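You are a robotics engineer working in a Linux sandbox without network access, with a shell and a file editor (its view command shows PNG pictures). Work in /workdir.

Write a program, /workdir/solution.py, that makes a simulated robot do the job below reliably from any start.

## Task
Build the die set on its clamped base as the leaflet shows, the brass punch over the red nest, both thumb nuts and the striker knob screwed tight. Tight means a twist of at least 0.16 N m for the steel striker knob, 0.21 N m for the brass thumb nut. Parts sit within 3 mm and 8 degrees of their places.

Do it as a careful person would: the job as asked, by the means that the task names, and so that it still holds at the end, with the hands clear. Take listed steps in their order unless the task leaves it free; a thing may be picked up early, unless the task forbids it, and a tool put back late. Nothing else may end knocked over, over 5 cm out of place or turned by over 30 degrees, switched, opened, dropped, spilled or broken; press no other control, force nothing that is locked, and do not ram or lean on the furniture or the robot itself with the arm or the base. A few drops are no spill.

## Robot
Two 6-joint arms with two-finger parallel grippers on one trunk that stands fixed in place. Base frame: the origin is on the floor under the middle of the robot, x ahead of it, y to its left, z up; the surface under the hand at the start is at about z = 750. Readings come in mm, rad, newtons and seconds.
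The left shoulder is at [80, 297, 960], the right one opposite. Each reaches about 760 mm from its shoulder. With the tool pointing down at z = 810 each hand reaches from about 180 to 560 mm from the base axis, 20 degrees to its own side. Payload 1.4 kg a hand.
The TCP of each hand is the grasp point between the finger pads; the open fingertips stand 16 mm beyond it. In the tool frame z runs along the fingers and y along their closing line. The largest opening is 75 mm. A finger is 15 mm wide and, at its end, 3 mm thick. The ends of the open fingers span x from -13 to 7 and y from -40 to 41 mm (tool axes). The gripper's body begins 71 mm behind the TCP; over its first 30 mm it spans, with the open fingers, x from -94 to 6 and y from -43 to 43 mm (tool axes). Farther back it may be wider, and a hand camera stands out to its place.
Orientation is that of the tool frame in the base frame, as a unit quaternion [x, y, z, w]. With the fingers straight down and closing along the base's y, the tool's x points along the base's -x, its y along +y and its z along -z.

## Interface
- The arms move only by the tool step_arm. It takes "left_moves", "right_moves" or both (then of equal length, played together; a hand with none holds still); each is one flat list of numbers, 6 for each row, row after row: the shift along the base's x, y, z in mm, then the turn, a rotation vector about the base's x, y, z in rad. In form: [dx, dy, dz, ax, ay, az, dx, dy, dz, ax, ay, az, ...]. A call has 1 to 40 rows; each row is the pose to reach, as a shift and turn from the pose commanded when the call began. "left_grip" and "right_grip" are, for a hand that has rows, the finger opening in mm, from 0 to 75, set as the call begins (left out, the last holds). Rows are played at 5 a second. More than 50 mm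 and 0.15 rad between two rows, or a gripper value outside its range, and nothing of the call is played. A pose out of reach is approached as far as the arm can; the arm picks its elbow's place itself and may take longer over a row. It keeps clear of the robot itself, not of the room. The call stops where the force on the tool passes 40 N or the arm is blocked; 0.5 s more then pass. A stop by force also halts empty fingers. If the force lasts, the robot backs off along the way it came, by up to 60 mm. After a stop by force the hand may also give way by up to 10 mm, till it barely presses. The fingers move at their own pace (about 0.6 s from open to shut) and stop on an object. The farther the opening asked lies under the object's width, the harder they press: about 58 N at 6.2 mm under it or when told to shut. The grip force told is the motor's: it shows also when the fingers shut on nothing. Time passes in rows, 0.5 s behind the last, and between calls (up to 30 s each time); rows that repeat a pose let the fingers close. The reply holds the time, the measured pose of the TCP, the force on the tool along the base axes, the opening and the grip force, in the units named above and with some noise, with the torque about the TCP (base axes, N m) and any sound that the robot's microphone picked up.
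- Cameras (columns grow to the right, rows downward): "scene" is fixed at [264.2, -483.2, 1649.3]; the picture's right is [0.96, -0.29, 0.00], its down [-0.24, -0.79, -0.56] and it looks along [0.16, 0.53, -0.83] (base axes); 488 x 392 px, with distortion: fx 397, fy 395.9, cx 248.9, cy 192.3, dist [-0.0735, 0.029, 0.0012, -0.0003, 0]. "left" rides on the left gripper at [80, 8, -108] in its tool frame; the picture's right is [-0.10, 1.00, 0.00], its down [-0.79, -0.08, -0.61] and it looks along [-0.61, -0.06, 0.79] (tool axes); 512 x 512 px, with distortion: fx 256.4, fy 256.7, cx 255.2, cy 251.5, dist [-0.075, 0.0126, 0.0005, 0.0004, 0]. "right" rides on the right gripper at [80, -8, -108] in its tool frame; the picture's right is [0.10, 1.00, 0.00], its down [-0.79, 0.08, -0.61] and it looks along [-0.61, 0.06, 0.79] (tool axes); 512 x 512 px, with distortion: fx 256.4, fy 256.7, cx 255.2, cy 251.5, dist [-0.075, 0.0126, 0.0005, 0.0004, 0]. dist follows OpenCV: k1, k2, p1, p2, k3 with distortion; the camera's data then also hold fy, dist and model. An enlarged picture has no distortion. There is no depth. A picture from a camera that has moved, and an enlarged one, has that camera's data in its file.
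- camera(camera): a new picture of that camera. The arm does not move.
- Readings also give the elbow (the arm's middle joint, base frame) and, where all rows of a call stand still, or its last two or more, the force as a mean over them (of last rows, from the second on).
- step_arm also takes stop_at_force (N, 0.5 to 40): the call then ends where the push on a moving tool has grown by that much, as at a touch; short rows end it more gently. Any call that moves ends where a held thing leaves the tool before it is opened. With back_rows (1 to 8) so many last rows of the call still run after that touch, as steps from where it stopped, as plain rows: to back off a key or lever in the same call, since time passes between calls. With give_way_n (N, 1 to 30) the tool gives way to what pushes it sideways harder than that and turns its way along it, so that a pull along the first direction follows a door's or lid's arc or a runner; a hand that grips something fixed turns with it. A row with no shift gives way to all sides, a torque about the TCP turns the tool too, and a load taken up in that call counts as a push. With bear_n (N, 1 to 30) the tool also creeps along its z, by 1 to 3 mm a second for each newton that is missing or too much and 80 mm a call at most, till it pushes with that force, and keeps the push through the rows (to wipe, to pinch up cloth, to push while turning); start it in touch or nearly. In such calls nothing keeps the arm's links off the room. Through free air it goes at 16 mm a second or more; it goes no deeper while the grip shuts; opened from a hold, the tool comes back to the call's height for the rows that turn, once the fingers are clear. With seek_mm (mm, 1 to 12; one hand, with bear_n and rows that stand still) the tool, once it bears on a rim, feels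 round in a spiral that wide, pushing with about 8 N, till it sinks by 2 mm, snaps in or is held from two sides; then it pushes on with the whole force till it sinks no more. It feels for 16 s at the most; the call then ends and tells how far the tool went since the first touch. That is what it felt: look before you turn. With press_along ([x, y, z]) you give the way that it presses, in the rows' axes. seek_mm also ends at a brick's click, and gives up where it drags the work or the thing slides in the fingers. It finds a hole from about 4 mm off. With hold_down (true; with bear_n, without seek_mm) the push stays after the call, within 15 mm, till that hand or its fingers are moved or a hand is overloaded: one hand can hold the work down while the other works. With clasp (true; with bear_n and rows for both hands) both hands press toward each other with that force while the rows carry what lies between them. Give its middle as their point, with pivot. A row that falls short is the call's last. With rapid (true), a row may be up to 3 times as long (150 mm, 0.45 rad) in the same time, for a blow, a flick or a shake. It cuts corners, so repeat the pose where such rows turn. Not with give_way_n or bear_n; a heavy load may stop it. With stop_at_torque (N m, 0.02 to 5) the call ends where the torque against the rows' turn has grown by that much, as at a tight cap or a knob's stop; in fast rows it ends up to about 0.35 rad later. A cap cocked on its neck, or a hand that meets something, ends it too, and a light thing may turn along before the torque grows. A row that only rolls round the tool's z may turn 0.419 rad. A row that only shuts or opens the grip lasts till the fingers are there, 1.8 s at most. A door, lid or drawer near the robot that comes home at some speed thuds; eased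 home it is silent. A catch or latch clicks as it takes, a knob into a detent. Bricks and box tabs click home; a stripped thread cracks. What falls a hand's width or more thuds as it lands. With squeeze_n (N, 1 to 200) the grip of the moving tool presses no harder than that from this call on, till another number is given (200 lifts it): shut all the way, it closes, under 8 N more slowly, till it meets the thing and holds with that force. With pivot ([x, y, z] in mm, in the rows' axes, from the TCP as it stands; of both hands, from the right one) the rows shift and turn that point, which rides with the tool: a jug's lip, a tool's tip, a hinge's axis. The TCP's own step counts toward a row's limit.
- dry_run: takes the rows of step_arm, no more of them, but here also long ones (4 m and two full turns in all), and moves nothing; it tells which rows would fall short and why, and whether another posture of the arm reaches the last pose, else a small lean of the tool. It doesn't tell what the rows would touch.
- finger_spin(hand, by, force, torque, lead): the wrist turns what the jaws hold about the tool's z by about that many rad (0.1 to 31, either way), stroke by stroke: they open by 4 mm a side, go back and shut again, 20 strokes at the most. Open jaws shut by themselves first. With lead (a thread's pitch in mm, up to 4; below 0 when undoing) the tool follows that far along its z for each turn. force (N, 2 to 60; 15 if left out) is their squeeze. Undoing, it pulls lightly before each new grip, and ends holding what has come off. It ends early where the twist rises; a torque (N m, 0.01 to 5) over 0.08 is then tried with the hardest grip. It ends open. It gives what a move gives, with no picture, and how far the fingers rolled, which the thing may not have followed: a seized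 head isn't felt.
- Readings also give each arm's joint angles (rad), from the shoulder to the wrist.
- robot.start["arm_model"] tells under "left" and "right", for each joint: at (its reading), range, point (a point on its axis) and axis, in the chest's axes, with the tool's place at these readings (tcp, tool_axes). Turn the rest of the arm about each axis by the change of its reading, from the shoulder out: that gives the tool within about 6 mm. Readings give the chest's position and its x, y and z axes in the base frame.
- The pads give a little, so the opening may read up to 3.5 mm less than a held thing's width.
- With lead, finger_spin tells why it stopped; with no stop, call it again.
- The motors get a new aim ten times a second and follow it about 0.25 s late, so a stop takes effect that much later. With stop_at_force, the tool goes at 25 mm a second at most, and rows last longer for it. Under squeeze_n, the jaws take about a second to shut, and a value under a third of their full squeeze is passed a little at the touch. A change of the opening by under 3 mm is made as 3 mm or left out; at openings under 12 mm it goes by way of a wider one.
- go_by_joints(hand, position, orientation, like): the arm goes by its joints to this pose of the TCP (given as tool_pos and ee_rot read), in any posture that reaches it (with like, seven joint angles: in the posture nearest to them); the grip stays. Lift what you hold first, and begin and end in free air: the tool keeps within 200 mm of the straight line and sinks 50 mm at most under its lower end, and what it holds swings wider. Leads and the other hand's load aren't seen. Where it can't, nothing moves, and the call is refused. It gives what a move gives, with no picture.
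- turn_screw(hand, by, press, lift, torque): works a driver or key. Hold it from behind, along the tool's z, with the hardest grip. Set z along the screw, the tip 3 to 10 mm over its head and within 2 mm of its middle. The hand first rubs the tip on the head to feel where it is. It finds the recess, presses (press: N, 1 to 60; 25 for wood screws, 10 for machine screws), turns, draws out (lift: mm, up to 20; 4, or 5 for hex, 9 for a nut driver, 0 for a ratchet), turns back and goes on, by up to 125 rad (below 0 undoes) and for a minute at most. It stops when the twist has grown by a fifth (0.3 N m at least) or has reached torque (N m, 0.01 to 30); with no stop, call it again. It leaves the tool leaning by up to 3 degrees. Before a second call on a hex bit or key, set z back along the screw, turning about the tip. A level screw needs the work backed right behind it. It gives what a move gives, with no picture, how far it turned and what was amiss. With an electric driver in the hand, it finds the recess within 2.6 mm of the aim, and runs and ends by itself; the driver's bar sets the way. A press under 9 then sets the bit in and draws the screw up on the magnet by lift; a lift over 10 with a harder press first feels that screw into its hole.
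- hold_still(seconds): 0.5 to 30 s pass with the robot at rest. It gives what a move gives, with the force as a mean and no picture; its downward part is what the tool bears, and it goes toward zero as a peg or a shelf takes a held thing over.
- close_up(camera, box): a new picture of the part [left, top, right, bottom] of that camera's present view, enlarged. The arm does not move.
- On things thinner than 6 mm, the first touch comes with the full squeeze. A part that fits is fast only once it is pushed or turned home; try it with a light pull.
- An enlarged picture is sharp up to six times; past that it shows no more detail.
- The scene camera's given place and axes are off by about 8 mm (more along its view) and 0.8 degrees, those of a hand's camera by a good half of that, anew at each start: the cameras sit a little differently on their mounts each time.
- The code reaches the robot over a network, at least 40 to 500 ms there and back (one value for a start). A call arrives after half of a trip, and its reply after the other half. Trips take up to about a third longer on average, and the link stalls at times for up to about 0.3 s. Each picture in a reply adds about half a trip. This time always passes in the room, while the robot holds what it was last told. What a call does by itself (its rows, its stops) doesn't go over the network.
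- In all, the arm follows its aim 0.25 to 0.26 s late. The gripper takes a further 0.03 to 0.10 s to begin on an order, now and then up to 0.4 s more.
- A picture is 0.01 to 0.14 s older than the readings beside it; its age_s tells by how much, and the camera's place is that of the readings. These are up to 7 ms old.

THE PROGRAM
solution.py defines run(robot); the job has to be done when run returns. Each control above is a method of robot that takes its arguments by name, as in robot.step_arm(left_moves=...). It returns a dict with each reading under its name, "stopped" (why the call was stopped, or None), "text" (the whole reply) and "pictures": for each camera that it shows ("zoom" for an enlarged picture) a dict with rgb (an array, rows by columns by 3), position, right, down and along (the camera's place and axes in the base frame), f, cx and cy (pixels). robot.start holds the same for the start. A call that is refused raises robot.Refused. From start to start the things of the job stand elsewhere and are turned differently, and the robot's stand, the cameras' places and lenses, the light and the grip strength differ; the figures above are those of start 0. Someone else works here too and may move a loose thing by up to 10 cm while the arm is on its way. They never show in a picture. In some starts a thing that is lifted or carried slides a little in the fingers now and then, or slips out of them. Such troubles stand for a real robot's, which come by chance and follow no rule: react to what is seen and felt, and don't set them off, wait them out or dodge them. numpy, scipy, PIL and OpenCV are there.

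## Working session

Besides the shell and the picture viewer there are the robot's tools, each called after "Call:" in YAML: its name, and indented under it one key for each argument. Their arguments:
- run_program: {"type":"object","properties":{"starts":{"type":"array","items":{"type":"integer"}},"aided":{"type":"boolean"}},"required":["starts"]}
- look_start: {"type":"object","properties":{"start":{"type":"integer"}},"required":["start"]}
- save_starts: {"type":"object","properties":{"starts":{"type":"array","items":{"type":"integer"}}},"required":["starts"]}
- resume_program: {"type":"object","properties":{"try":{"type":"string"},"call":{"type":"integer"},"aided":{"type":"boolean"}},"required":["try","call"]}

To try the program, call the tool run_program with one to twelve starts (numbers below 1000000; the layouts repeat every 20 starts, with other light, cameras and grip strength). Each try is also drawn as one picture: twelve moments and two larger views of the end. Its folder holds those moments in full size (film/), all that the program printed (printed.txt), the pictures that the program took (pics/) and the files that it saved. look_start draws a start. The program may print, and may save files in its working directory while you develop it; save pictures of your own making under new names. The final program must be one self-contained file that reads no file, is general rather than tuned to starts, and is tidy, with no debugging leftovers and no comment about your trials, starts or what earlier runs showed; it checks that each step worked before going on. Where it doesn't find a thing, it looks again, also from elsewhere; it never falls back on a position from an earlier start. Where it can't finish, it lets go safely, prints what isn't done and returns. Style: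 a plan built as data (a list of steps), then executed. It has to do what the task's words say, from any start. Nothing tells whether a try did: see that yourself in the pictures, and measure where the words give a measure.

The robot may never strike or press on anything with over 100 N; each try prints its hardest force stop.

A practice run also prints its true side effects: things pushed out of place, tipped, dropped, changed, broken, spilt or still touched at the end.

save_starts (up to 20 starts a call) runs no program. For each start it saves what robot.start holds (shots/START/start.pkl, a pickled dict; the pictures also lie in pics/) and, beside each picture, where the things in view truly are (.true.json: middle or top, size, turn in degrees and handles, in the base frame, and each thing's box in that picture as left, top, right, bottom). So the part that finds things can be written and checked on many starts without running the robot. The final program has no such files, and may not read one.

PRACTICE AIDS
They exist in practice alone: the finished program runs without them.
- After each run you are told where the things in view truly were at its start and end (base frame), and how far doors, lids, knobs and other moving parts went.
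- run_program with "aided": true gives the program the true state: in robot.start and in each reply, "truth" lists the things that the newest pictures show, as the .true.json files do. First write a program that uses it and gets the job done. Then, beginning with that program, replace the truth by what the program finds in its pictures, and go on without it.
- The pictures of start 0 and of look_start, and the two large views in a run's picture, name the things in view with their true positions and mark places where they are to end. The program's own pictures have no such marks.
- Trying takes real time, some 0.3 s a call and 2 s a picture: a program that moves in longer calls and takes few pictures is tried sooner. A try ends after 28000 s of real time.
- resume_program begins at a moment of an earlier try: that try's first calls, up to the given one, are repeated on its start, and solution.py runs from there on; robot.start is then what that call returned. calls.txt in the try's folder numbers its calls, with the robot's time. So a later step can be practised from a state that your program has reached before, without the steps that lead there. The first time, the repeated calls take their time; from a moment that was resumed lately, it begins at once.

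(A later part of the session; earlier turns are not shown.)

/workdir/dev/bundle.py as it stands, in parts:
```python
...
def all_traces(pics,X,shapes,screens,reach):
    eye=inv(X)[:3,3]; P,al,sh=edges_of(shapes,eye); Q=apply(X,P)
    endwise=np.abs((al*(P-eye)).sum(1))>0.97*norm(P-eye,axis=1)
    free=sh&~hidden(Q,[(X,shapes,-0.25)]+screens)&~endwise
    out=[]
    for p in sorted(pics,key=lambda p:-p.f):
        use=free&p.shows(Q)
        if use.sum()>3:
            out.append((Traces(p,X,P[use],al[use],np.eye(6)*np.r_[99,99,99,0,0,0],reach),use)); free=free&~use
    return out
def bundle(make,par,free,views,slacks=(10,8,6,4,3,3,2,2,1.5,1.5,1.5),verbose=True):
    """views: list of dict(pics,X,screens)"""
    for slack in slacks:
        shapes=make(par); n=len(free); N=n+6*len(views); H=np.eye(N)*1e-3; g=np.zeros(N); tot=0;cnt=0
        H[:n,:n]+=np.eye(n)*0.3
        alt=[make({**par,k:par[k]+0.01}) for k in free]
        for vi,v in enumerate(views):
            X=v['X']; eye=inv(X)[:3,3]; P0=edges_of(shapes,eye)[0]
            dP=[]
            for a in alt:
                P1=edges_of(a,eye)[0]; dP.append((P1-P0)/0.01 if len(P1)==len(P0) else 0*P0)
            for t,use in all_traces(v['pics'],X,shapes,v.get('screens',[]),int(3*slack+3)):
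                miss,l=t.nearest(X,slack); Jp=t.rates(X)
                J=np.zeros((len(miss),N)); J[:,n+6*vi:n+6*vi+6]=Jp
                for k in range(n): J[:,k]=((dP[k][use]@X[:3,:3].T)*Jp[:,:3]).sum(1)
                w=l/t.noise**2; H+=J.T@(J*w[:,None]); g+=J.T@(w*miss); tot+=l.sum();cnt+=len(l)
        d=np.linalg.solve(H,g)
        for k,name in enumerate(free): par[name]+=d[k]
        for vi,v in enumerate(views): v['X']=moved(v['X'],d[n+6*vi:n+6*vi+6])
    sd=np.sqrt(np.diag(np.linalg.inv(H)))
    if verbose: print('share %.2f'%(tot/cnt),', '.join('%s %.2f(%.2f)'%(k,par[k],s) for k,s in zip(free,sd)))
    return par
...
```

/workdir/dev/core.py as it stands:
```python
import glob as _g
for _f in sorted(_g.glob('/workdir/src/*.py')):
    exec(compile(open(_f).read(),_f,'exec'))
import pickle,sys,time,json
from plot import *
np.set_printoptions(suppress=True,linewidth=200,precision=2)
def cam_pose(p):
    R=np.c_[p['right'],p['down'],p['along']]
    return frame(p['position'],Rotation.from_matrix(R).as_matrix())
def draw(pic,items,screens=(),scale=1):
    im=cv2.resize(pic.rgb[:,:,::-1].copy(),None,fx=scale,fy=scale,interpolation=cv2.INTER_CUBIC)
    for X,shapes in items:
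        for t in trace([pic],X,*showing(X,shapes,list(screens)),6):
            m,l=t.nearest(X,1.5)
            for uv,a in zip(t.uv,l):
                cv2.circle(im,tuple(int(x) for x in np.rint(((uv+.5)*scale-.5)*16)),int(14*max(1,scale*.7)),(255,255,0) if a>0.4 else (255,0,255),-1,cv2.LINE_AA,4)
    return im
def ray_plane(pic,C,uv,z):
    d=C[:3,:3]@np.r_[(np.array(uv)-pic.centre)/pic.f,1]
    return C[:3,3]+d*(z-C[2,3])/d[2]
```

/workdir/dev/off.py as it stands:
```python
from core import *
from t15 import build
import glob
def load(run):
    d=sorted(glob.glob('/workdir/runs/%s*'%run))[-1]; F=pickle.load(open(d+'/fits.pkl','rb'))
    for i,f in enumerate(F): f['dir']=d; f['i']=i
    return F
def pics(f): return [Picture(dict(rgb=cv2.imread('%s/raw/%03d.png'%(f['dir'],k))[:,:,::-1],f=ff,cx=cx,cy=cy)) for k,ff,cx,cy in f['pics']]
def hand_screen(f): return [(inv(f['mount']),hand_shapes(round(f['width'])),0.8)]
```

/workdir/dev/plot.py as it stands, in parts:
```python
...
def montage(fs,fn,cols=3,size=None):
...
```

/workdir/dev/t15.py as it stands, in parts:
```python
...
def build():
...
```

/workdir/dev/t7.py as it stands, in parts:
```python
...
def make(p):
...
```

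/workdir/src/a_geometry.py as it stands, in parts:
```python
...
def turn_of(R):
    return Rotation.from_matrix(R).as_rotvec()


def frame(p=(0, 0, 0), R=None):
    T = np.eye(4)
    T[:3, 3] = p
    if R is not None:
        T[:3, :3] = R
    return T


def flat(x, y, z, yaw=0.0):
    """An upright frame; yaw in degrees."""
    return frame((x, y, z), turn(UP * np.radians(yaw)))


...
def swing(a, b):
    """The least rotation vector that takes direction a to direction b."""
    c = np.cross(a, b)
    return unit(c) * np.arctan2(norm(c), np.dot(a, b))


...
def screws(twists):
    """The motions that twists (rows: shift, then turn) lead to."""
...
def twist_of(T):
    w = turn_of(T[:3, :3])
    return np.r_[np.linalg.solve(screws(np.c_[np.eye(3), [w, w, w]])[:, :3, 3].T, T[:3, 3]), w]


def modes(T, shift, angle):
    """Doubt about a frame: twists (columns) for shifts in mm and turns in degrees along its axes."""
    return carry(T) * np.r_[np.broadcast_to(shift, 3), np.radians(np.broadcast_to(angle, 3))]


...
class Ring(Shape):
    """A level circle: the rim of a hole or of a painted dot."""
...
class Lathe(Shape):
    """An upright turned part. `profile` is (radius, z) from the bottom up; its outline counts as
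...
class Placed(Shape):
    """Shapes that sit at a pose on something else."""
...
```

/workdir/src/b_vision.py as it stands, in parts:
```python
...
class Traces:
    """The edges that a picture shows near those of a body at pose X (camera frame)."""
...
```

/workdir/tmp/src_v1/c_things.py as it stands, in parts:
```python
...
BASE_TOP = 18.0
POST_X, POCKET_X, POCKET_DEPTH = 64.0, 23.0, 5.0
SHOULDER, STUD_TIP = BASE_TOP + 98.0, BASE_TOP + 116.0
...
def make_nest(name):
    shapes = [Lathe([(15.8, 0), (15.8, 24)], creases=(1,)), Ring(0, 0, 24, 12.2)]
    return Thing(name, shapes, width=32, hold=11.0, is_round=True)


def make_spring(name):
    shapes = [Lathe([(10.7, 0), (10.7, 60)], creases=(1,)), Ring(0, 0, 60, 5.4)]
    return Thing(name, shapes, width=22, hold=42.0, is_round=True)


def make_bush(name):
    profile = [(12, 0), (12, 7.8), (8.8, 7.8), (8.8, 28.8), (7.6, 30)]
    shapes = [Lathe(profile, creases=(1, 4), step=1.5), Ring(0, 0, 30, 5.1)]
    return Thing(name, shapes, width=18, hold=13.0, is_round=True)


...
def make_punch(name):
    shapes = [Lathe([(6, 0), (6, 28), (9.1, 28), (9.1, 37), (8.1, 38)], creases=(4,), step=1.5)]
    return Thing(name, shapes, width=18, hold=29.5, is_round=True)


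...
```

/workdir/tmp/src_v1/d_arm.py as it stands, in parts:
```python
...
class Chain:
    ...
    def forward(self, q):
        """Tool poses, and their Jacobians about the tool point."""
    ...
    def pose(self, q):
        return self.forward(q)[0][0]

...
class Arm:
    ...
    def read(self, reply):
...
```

View /workdir/tmp/m.png

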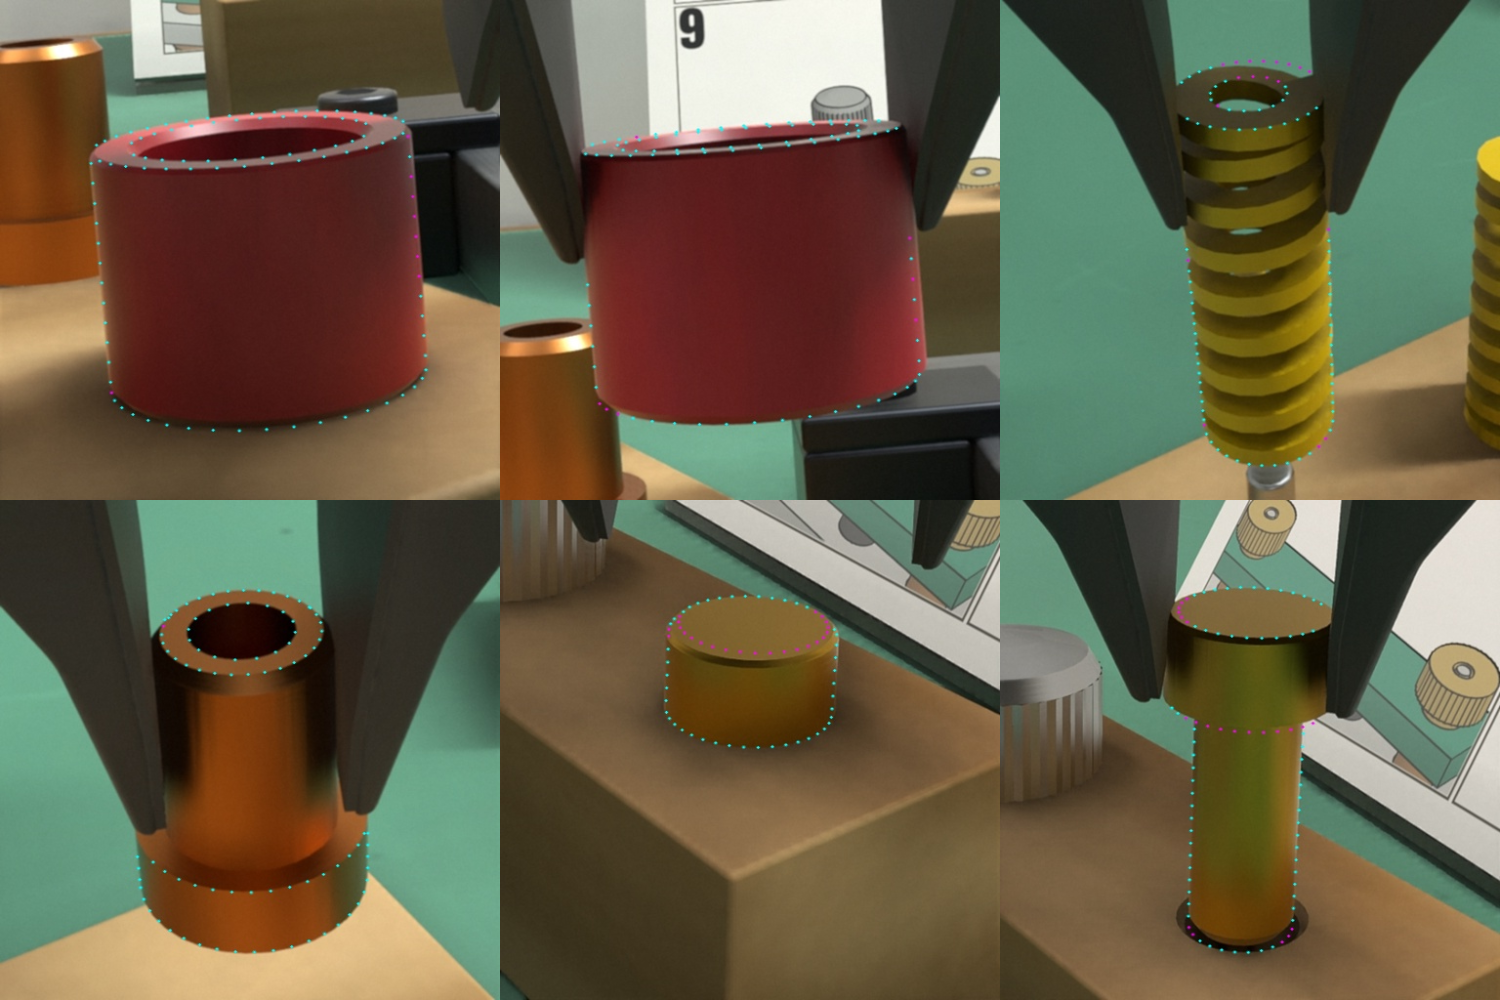

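```bash
cd /workdir/dev; python3 - <<'E'
s=open('bundle.py').read()
s=s.replace("Traces(p,X,P[use],al[use],np.eye(6)*np.r_[99,99,99,0,0,0],reach)","Traces(p,X,P[use],al[use],reach)")
s=s.replace("        d=np.linalg.solve(H,g)","""        for vi,v in enumerate(views):
            if 'up' in v:
                k=slice(n+6*vi+3,n+6*vi+6); u=v['X'][:3,2]; W=(np.eye(3)-np.outer(u,u))/np.radians(.3)**2; H[k,k]+=W; g[k]+=W@swing(u,v['up'])
        d=np.linalg.solve(H,g)""")
open('bundle.py','w').write(s)
E
cat > t19.py <<'E'
from off import *
from bundle import bundle
T=build(); F=load('009')+load('010')
def views(n,sel=lambda f:True):
    V=[]
    for f in F:
        if n in f['name'] and 'block' not in f['name'] and sel(f):
            p=max(pics(f),key=lambda p:p.f); sc=hand_screen(f)
            V.append(dict(pics=[p],X=f['X'].copy(),screens=sc,f=f))
    return V
def show(V,make,par,idx):
    return [draw(V[i]['pics'][0],[(V[i]['X'],make(par))],V[i]['screens'])[::-1,::-1].copy() for i in idx]
ims=[]
held=lambda f:f['by']=='see_held'
def nest(p): return [Lathe([(16-p['c'],0),(16,p['c2']),(16,p['h']-.01),(15.99,p['h'])],creases=(2,)),Ring(0,0,p['h'],p['ri']),Ring(0,0,p['h']-p['ci'],p['ri2'])]
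def nest(p): return [Lathe([(16-p['c'],0),(16,p['c']),(16,p['h'])],creases=(2,)),Ring(0,0,p['h'],p['ri'])]
V=views('nest',lambda f:f['i'] in(5,6,7,9,10,19,20,21,23,24)); par=bundle(nest,dict(c=1.2,h=24,ri=12.3),['c','h','ri'],V); ims+=show(V,nest,par,[1,8])
def bush(p): return [Lathe([(12,0),(12,p['f']),(p['r'],p['f']),(p['r'],p['h']-p['ch']),(p['rt'],p['h'])],creases=(1,3,4),step=1.5),Ring(0,0,p['h'],p['ri'])]
V=views('bush',lambda f:f['i'] in(61,62,63,65,66,68,75,76,77,79,80,82)); par=bundle(bush,dict(f=8,r=9,h=30,ch=1.5,rt=7.8,ri=5.3),['f','r','h','ch','rt','ri'],V); ims+=show(V,bush,par,[1])
def spring(p): return [Lathe([(p['r'],0),(p['r'],p['h'])],creases=(1,)),Ring(0,0,p['h'],p['ri'])]
V=views('spring',lambda f:f['i'] in(33,34,35,37,38,40,47,48,49,51,52,54)); par=bundle(spring,dict(r=11,h=60,ri=5.6),['h','ri'],V); ims+=show(V,spring,par,[1])
def punch(p): return [Lathe([(p['rs']-p['c'],0),(p['rs'],p['c']),(p['rs'],28),(p['r'],28),(p['r'],38-p['ct']),(p['r']-p['ct'],38)],creases=(1,4,5),step=1.5)]
V=views('punch',lambda f:f['i'] in(27,28,30,32)); print(len(V)); par=bundle(punch,dict(rs=6,c=1.2,r=9.4,ct=.7),['rs','c','r','ct'],V); ims+=show(V,punch,par,[0,1])
montage(ims,'/workdir/tmp/m.png',3,500)
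E
python3 t19.py
```

```text
share 0.83 c 0.95(0.06), h 23.98(0.04), ri 12.47(0.02)
share 0.89 f 8.00(0.02), r 8.98(0.01), h 30.26(0.04), ch 1.53(0.02), rt 7.84(0.01), ri 5.14(0.01)
share 0.74 h 61.57(0.08), ri 5.62(0.02)
2
share 0.85 rs 5.97(1.82), c 0.49(0.11), r 9.20(0.12), ct -0.00(0.03)
```

View /workdir/tmp/m.png

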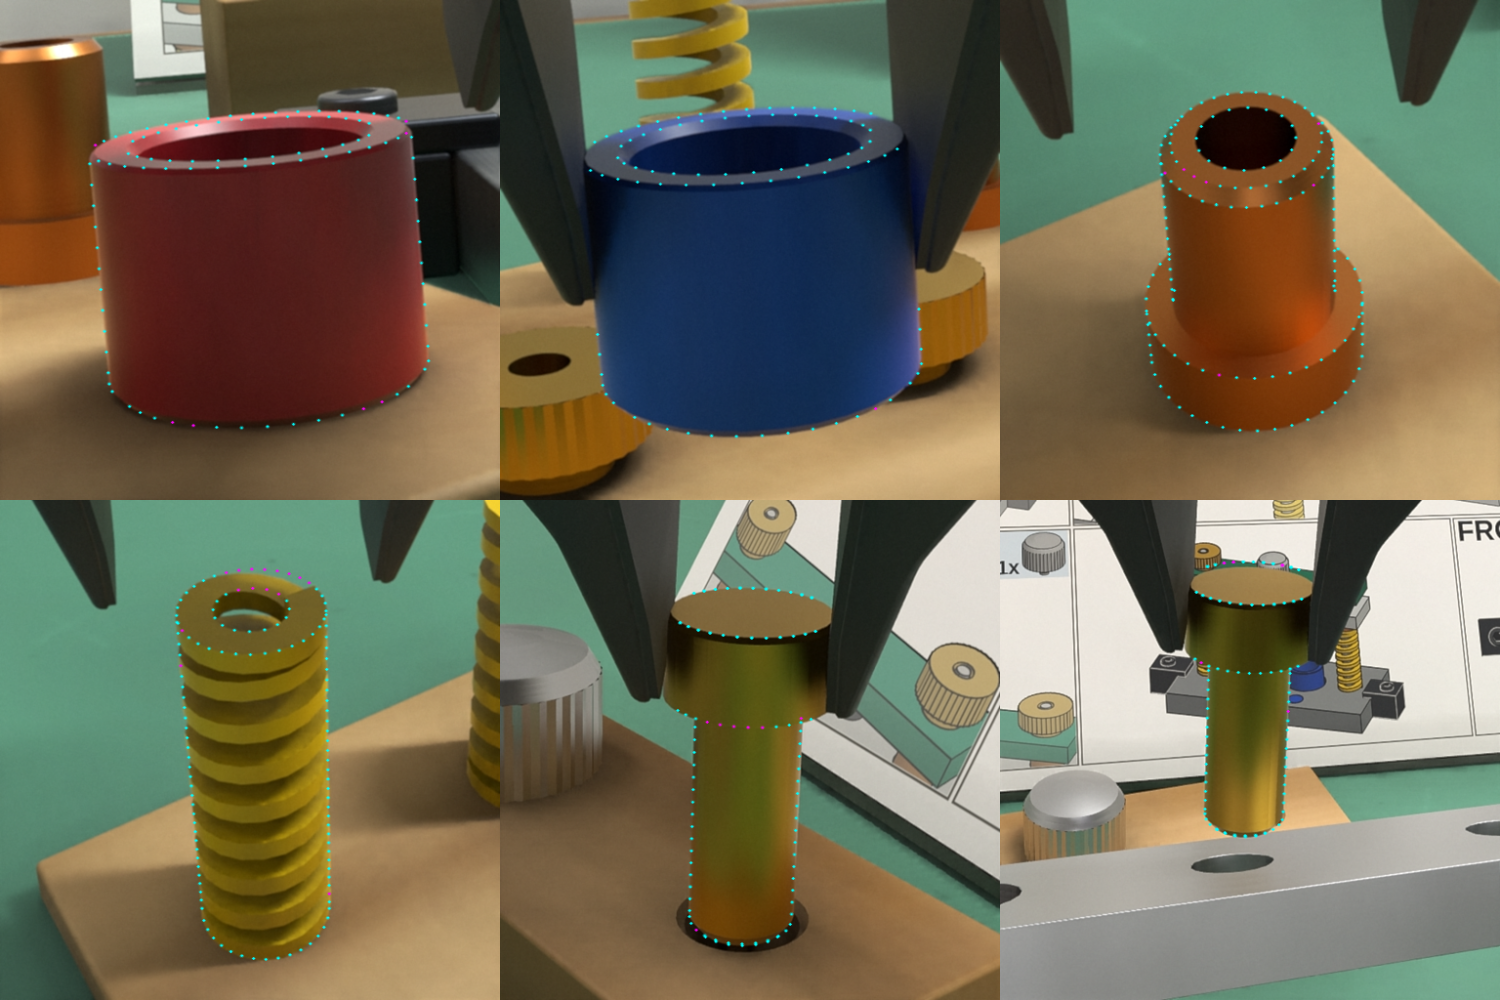

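```bash
cd /workdir/dev; cat > t19b.py <<'E'
exec(open('t19.py').read().split("def nest")[0])
def punch(p): return [Lathe([(p['rs']-p['c'],0),(p['rs'],p['c']),(p['rs'],p['hh']),(p['r'],p['hh']),(p['r'],38-p['ct']),(p['r']-p['ct'],38)],creases=(4,5),step=1.0)]
for ct in (.6,):
  V=views('punch',lambda f:f['i'] in(27,28))
  for v in V: v['X']=v['X']@frame((0,0,0)); v['X'][:3,3]*=1.02
  par=bundle(punch,dict(rs=6,c=1.,r=9.5,ct=ct,hh=28),['rs','r','hh'],V); par=bundle(punch,par,['rs','r','hh','c','ct'],V,(2,2,1.5,1.5,1,1))
ims+=show(V,punch,par,[0,1])
montage(ims,'/workdir/tmp/m.png',3,600)
E
python3 t19b.py
```

```text
share 0.86 rs 6.04(0.02), r 9.60(0.15), hh 28.25(0.05)
share 0.83 rs 5.98(0.03), r 9.52(0.15), hh 28.37(0.06), c 1.54(0.19), ct 0.56(0.03)
```

View /workdir/tmp/m.png

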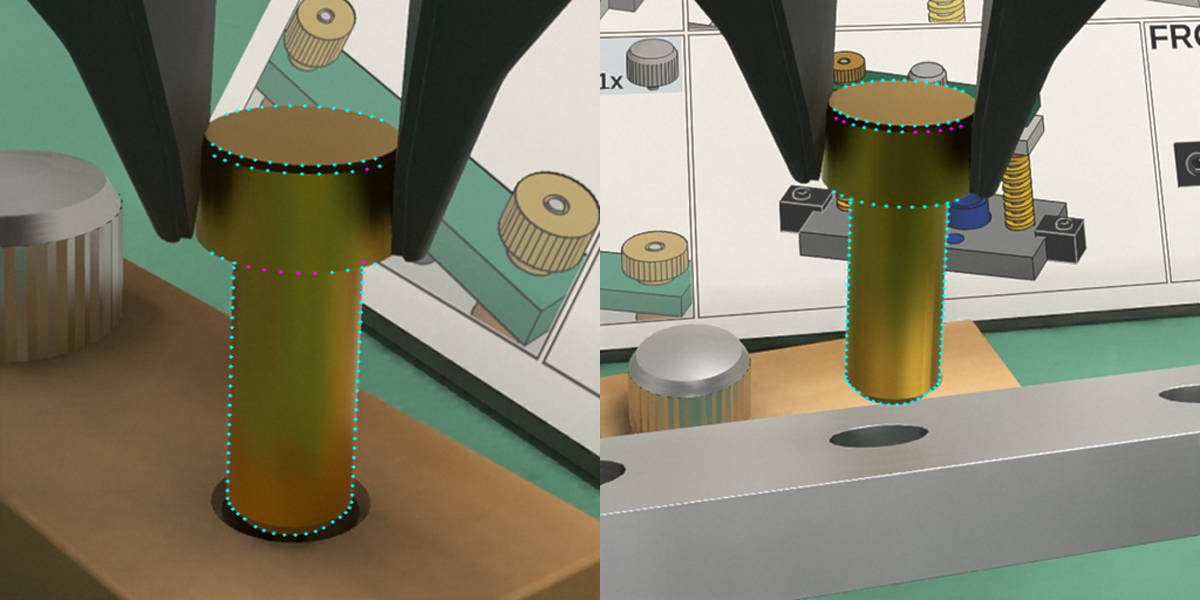

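```bash
cd /workdir; python3 - <<'E'
s=open('src/c_things.py').read()
s=s.replace("POST_X, POCKET_X, POCKET_DEPTH = 64.0, 23.0, 5.0","POST_X, POCKET_X, POCKET_DEPTH = 64.0, 23.0, 8.0")
s=s.replace("[Lathe([(15.8, 0), (15.8, 24)], creases=(1,)), Ring(0, 0, 24, 12.2)]","[Lathe([(15, 0), (16, 1), (16, 24)], creases=(2,)), Ring(0, 0, 24, 12.5)]")
s=s.replace("Ring(0, 0, 60, 5.4)","Ring(0, 0, 60, 5.5)")
s=s.replace("[(12, 0), (12, 7.8), (8.8, 7.8), (8.8, 28.8), (7.6, 30)]","[(12, 0), (12, 8), (9, 8), (9, 28.6), (7.8, 30.1)]").replace("creases=(1, 4), step=1.5), Ring(0, 0, 30, 5.1)","creases=(1, 3, 4), step=1.5), Ring(0, 0, 30.1, 5.15)")
s=s.replace("[(6, 0), (6, 28), (9.1, 28), (9.1, 37), (8.1, 38)], creases=(4,)","[(4.5, 0), (6, 1.5), (6, 28), (9.5, 28), (9.5, 37.4), (8.9, 38)], creases=(5,)").replace("width=18, hold=29.5","width=19, hold=29.5")
open('src/c_things.py','w').write(s)
E
cd dev; cat > t20.py <<'E'
from off import *
from scipy.optimize import least_squares
T=build(); base=T['base']
order=[('red nest',-23,10),('blue nest',23,10),('spring 1',-64,18),('spring 2',64,18),('bush 1',-64,78),('bush 2',64,78)]
rid=[Placed(frame((x,0,z)),T[n].shapes) for n,x,z in order]
M=[]
for run in ('009','010'):
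    F=load(run); placed=0 if run=='009' else 6; last=None
    for f in F:
        if run=='009' and last and not f['held']: placed+=1
        last=f['held']
        if f['name']!='base' or (run=='010' and f['i']>19): continue
        sc=hand_screen(f)
        if f['held']: sc.append((inv(f['mount'])@f['grip'],T[f['held']].shapes,.6))
        d0=np.c_[f['doubt0'],modes(inv(f['mount'])@frame((0,0,-150)),3,1.5)]
        r=fit(pics(f),f['X0'],base.shapes+rid[:placed],d0,sc)
        M.append(dict(f,X=r.pose,doubt=r.doubt,share=r.share,count=r.count,run=run))
pickle.dump(M,open('../tmp/M.pkl','wb'))
E
python3 t20.py; cat > t21.py <<'E'
from off import *
from scipy.optimize import least_squares
M=pickle.load(open('../tmp/M.pkl','rb'))
class R: start=pickle.load(open('../shots/0/start.pkl','rb'))
A={s:Arm(R,s) for s in ('left','right')}
mounts={m['side']:m['mount'] for m in M}
def tau(ch,q,load):
    (T,),(J,)=ch.forward(q); out=np.zeros(6)
    for m,p in ((1.2,(-35,0,-130)),(load,(0,0,10))):
        F=np.array([0,0,-9.81*m]); out+=J.T@np.r_[F,np.cross(T[:3,:3]@p,F)]/1000
    return out
def res(x,mode,show=False):
    out=[]; B=flat(484+x[0],10+x[1],750+x[2],-90+x[3])
    for m in M:
        if m['share']<.5: continue
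        k=m['side']=='right'; ch=A[m['side']].chain; q=m['q']+np.radians(x[4+6*k:10+6*k])
        t=tau(ch,m['q'],{'silver':.5}.get(m['held'],.06 if m['held'] else 0))
        if 'flex' in mode: q=q+np.radians(x[28:34])*t
        mt=mounts[m['side']]
        if 'mount' in mode: mt=mt@screws(np.r_[x[16+6*k:19+6*k],np.radians(x[19+6*k:22+6*k])])[0]
        X=inv(ch.pose(q)@mt)@B
        e=twist_of(m['X']@inv(X)); loose=modes(inv(mt),.4,.1); S=m['doubt']@m['doubt'].T+loose@loose.T
        out.append(np.linalg.solve(np.linalg.cholesky(S),e))
        if show:
            W=inv(mt)@m['X']; D=mt@X@inv(m['X'])@inv(mt); Rw=ch.pose(q)[:3,:3]
            print(m['run'],m['i'],m['side'][0],m['held'],'%.2f'%m['share'],int(m['count']),(Rw@D[:3,3]).round(1),np.degrees(Rw@turn_of(D[:3,:3])).round(2),'chi %.1f'%norm(out[-1]),t.round(1) if 0 else '')
    return np.concatenate(out+[x[:4]/(1,1,.2,1),x[4:16]/3,x[16:28]/np.tile([2,2,2,.3,.3,.3],2),x[28:34]/np.array([.3,.3,.3,2,2,2])])
for mode in ('','mount','flex','mount flex'):
    r=least_squares(res,np.zeros(34),args=(mode,)); print(mode,'cost %.0f'%r.cost,'n',len(r.fun)); print('  ',r.x[:4],r.x[4:16],r.x[16:28],r.x[28:])
    if mode=='' : res(r.x,mode,True)
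E
python3 t21.py
```

```text
 cost 489 n 256
   [ 2.07 -5.63  0.   -0.94] [ 0.59  0.02  0.1  -1.27 -0.02 -1.13 -1.75  2.52 -3.08  4.65 -0.22  0.86] [0. 0. 0. 0. 0. 0. 0. 0. 0. 0. 0. 0.] [0. 0. 0. 0. 0. 0.]
009 1 l None 0.68 347 [ 0.2 -0.3  0.4] [-0.11 -0.07  0.16] chi 2.3 
009 2 l None 0.72 330 [-0.7 -0.7  0.9] [-0.05  0.06 -0.09] chi 3.6 
009 3 l None 0.60 284 [ 0.  -0.1 -0.6] [ 0.12  0.15 -0.  ] chi 2.2 
009 11 l red nest 0.54 192 [ 0.8 -1.5 -0.5] [-0.02  0.4  -0.28] chi 5.6 
009 13 l red nest 0.58 192 [ 0.3 -0.6 -0.5] [-0.09 -0.18 -0.36] chi 3.5 
009 15 l red nest 0.54 174 [-0.6 -0.2 -0.6] [-0.14 -0.12 -1.19] chi 7.6 
009 16 l None 0.54 231 [ 0.7 -0.1 -1.6] [0.24 0.46 0.03] chi 5.5 
009 25 l blue nest 0.67 255 [-0.6  0.3  0.5] [ 0.31  0.21 -0.01] chi 3.5 
009 27 l blue nest 0.67 233 [0.3 1.5 0.6] [0.09 0.   0.01] chi 4.1 
009 29 l blue nest 0.67 208 [-0.   1.2  0.5] [-0.03 -0.1  -0.07] chi 3.3 
009 30 l None 0.59 296 [ 0.1  1.8 -0.8] [-0.09  0.03 -0.01] chi 5.0 
009 39 l spring 1 0.65 432 [ 0.6 -0.4  1.6] [ 0.07 -0.05  0.23] chi 4.7 
009 41 l spring 1 0.67 416 [-0.1 -0.4  1.2] [ 0.1  -0.13  0.13] chi 3.3 
009 43 l spring 1 0.63 325 [0.5 0.2 1.5] [-0.25 -0.43 -0.02] chi 5.9 
009 44 l None 0.60 421 [-0.3  0.6  0.2] [ 0.04 -0.29  0.13] chi 3.1 
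009 53 l spring 2 0.62 306 [-0.3  0.1 -0.3] [-0.06 -0.12 -0.07] chi 1.6 
009 55 l spring 2 0.63 303 [-0.2  0.1 -1.4] [ 0.24 -0.03  0.11] chi 4.0 
009 57 l spring 2 0.60 246 [-0.1  0.2  0. ] [0.4  0.01 0.18] chi 3.3 
009 58 l None 0.52 311 [ 0.   1.4 -1.8] [-0.13  0.35 -0.12] chi 6.5 
009 67 l bush 1 0.63 484 [0.5 0.3 1.3] [ 0.19 -0.14  0.28] chi 4.8 
009 69 l bush 1 0.63 477 [0.2 0.4 1.6] [ 0.1  -0.25  0.29] chi 5.3 
009 71 l bush 1 0.61 436 [0.1 0.1 1.9] [ 0.09 -0.31  0.15] chi 5.5 
009 72 l None 0.63 546 [-0.3 -0.1 -0. ] [0.05 0.   0.13] chi 1.4 
009 81 l bush 2 0.59 405 [-0.1  0.7 -0.5] [ 0.   -0.14 -0.01] chi 2.5 
009 83 l bush 2 0.57 350 [-0.3  0.2 -1.1] [0.03 0.04 0.04] chi 3.0 
009 85 l bush 2 0.57 324 [-1.3 -1.2 -0.9] [-0.06  0.21 -0.23] chi 5.7 
009 86 l None 0.59 428 [-0.6 -0.1 -0.5] [-0.16 -0.05 -0.18] chi 2.8 
010 2 l None 0.64 615 [ 0.1 -0.9  0.4] [ 0.01 -0.15  0.12] chi 3.0 
010 3 l None 0.68 527 [-0.5 -1.   0.7] [-0.12  0.2  -0.31] chi 5.0 
010 4 l None 0.59 517 [ 0.   0.4 -0.6] [-0.02 -0.12 -0.01] chi 1.9 
010 5 r None 0.68 621 [-0.6 -0.9 -4.1] [ 0.07  0.14 -0.15] chi 10.4 
010 6 r None 0.73 569 [-0.9  1.2 -0. ] [-0.11  0.06  0.2 ] chi 4.3 
010 7 r None 0.66 614 [ 1.5 -1.6 -0.9] [ 0.58 -0.25  0.22] chi 8.1 
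010 13 r silver 0.71 435 [-0.3 -0.6 -0.9] [-0.31  0.11 -0.06] chi 4.2 
010 15 r silver 0.70 420 [ 0.4 -1.5  0.4] [-0.23  0.   -0.1 ] chi 4.4 
010 17 r silver 0.79 205 [-0.3  2.3  1.9] [-0.18 -0.17  0.41] chi 7.9 
010 19 r silver 0.73 166 [ 0.6 -0.4  4.1] [ 0.38 -0.05  0.32] chi 10.0 
mount cost 415 n 256
   [ 1.71 -3.61  0.03 -0.52] [ 0.38 -0.06  0.36 -1.35 -0.08 -0.91 -1.63  2.17 -3.31  4.94 -0.17  0.62] [-0.46  0.09 -1.02 -0.11  0.11  0.14 -0.64 -2.48  2.99  0.22  0.32  0.29] [0. 0. 0. 0. 0. 0.]
flex cost 447 n 256
   [ 2.07 -5.62  0.17 -1.03] [ 0.58  0.1   0.72 -1.56 -0.05 -1.22 -1.74  2.56 -2.19  4.2  -0.2   0.97] [-0. -0.  0. -0.  0.  0. -0.  0.  0. -0.  0. -0.] [ 0.   -0.01 -0.21  0.87  0.21 -0.81]
mount flex cost 378 n 256
   [ 1.72 -3.37 -0.02 -0.61] [ 0.38 -0.09  1.01 -1.4  -0.03 -0.99 -1.59  2.29 -2.49  4.69 -0.14  0.72] [-0.26 -0.8  -0.24 -0.24  0.07  0.09 -0.6  -2.66  3.45 -0.    0.35  0.31] [ 0.   -0.01 -0.22  0.73  0.93  0.42]
```

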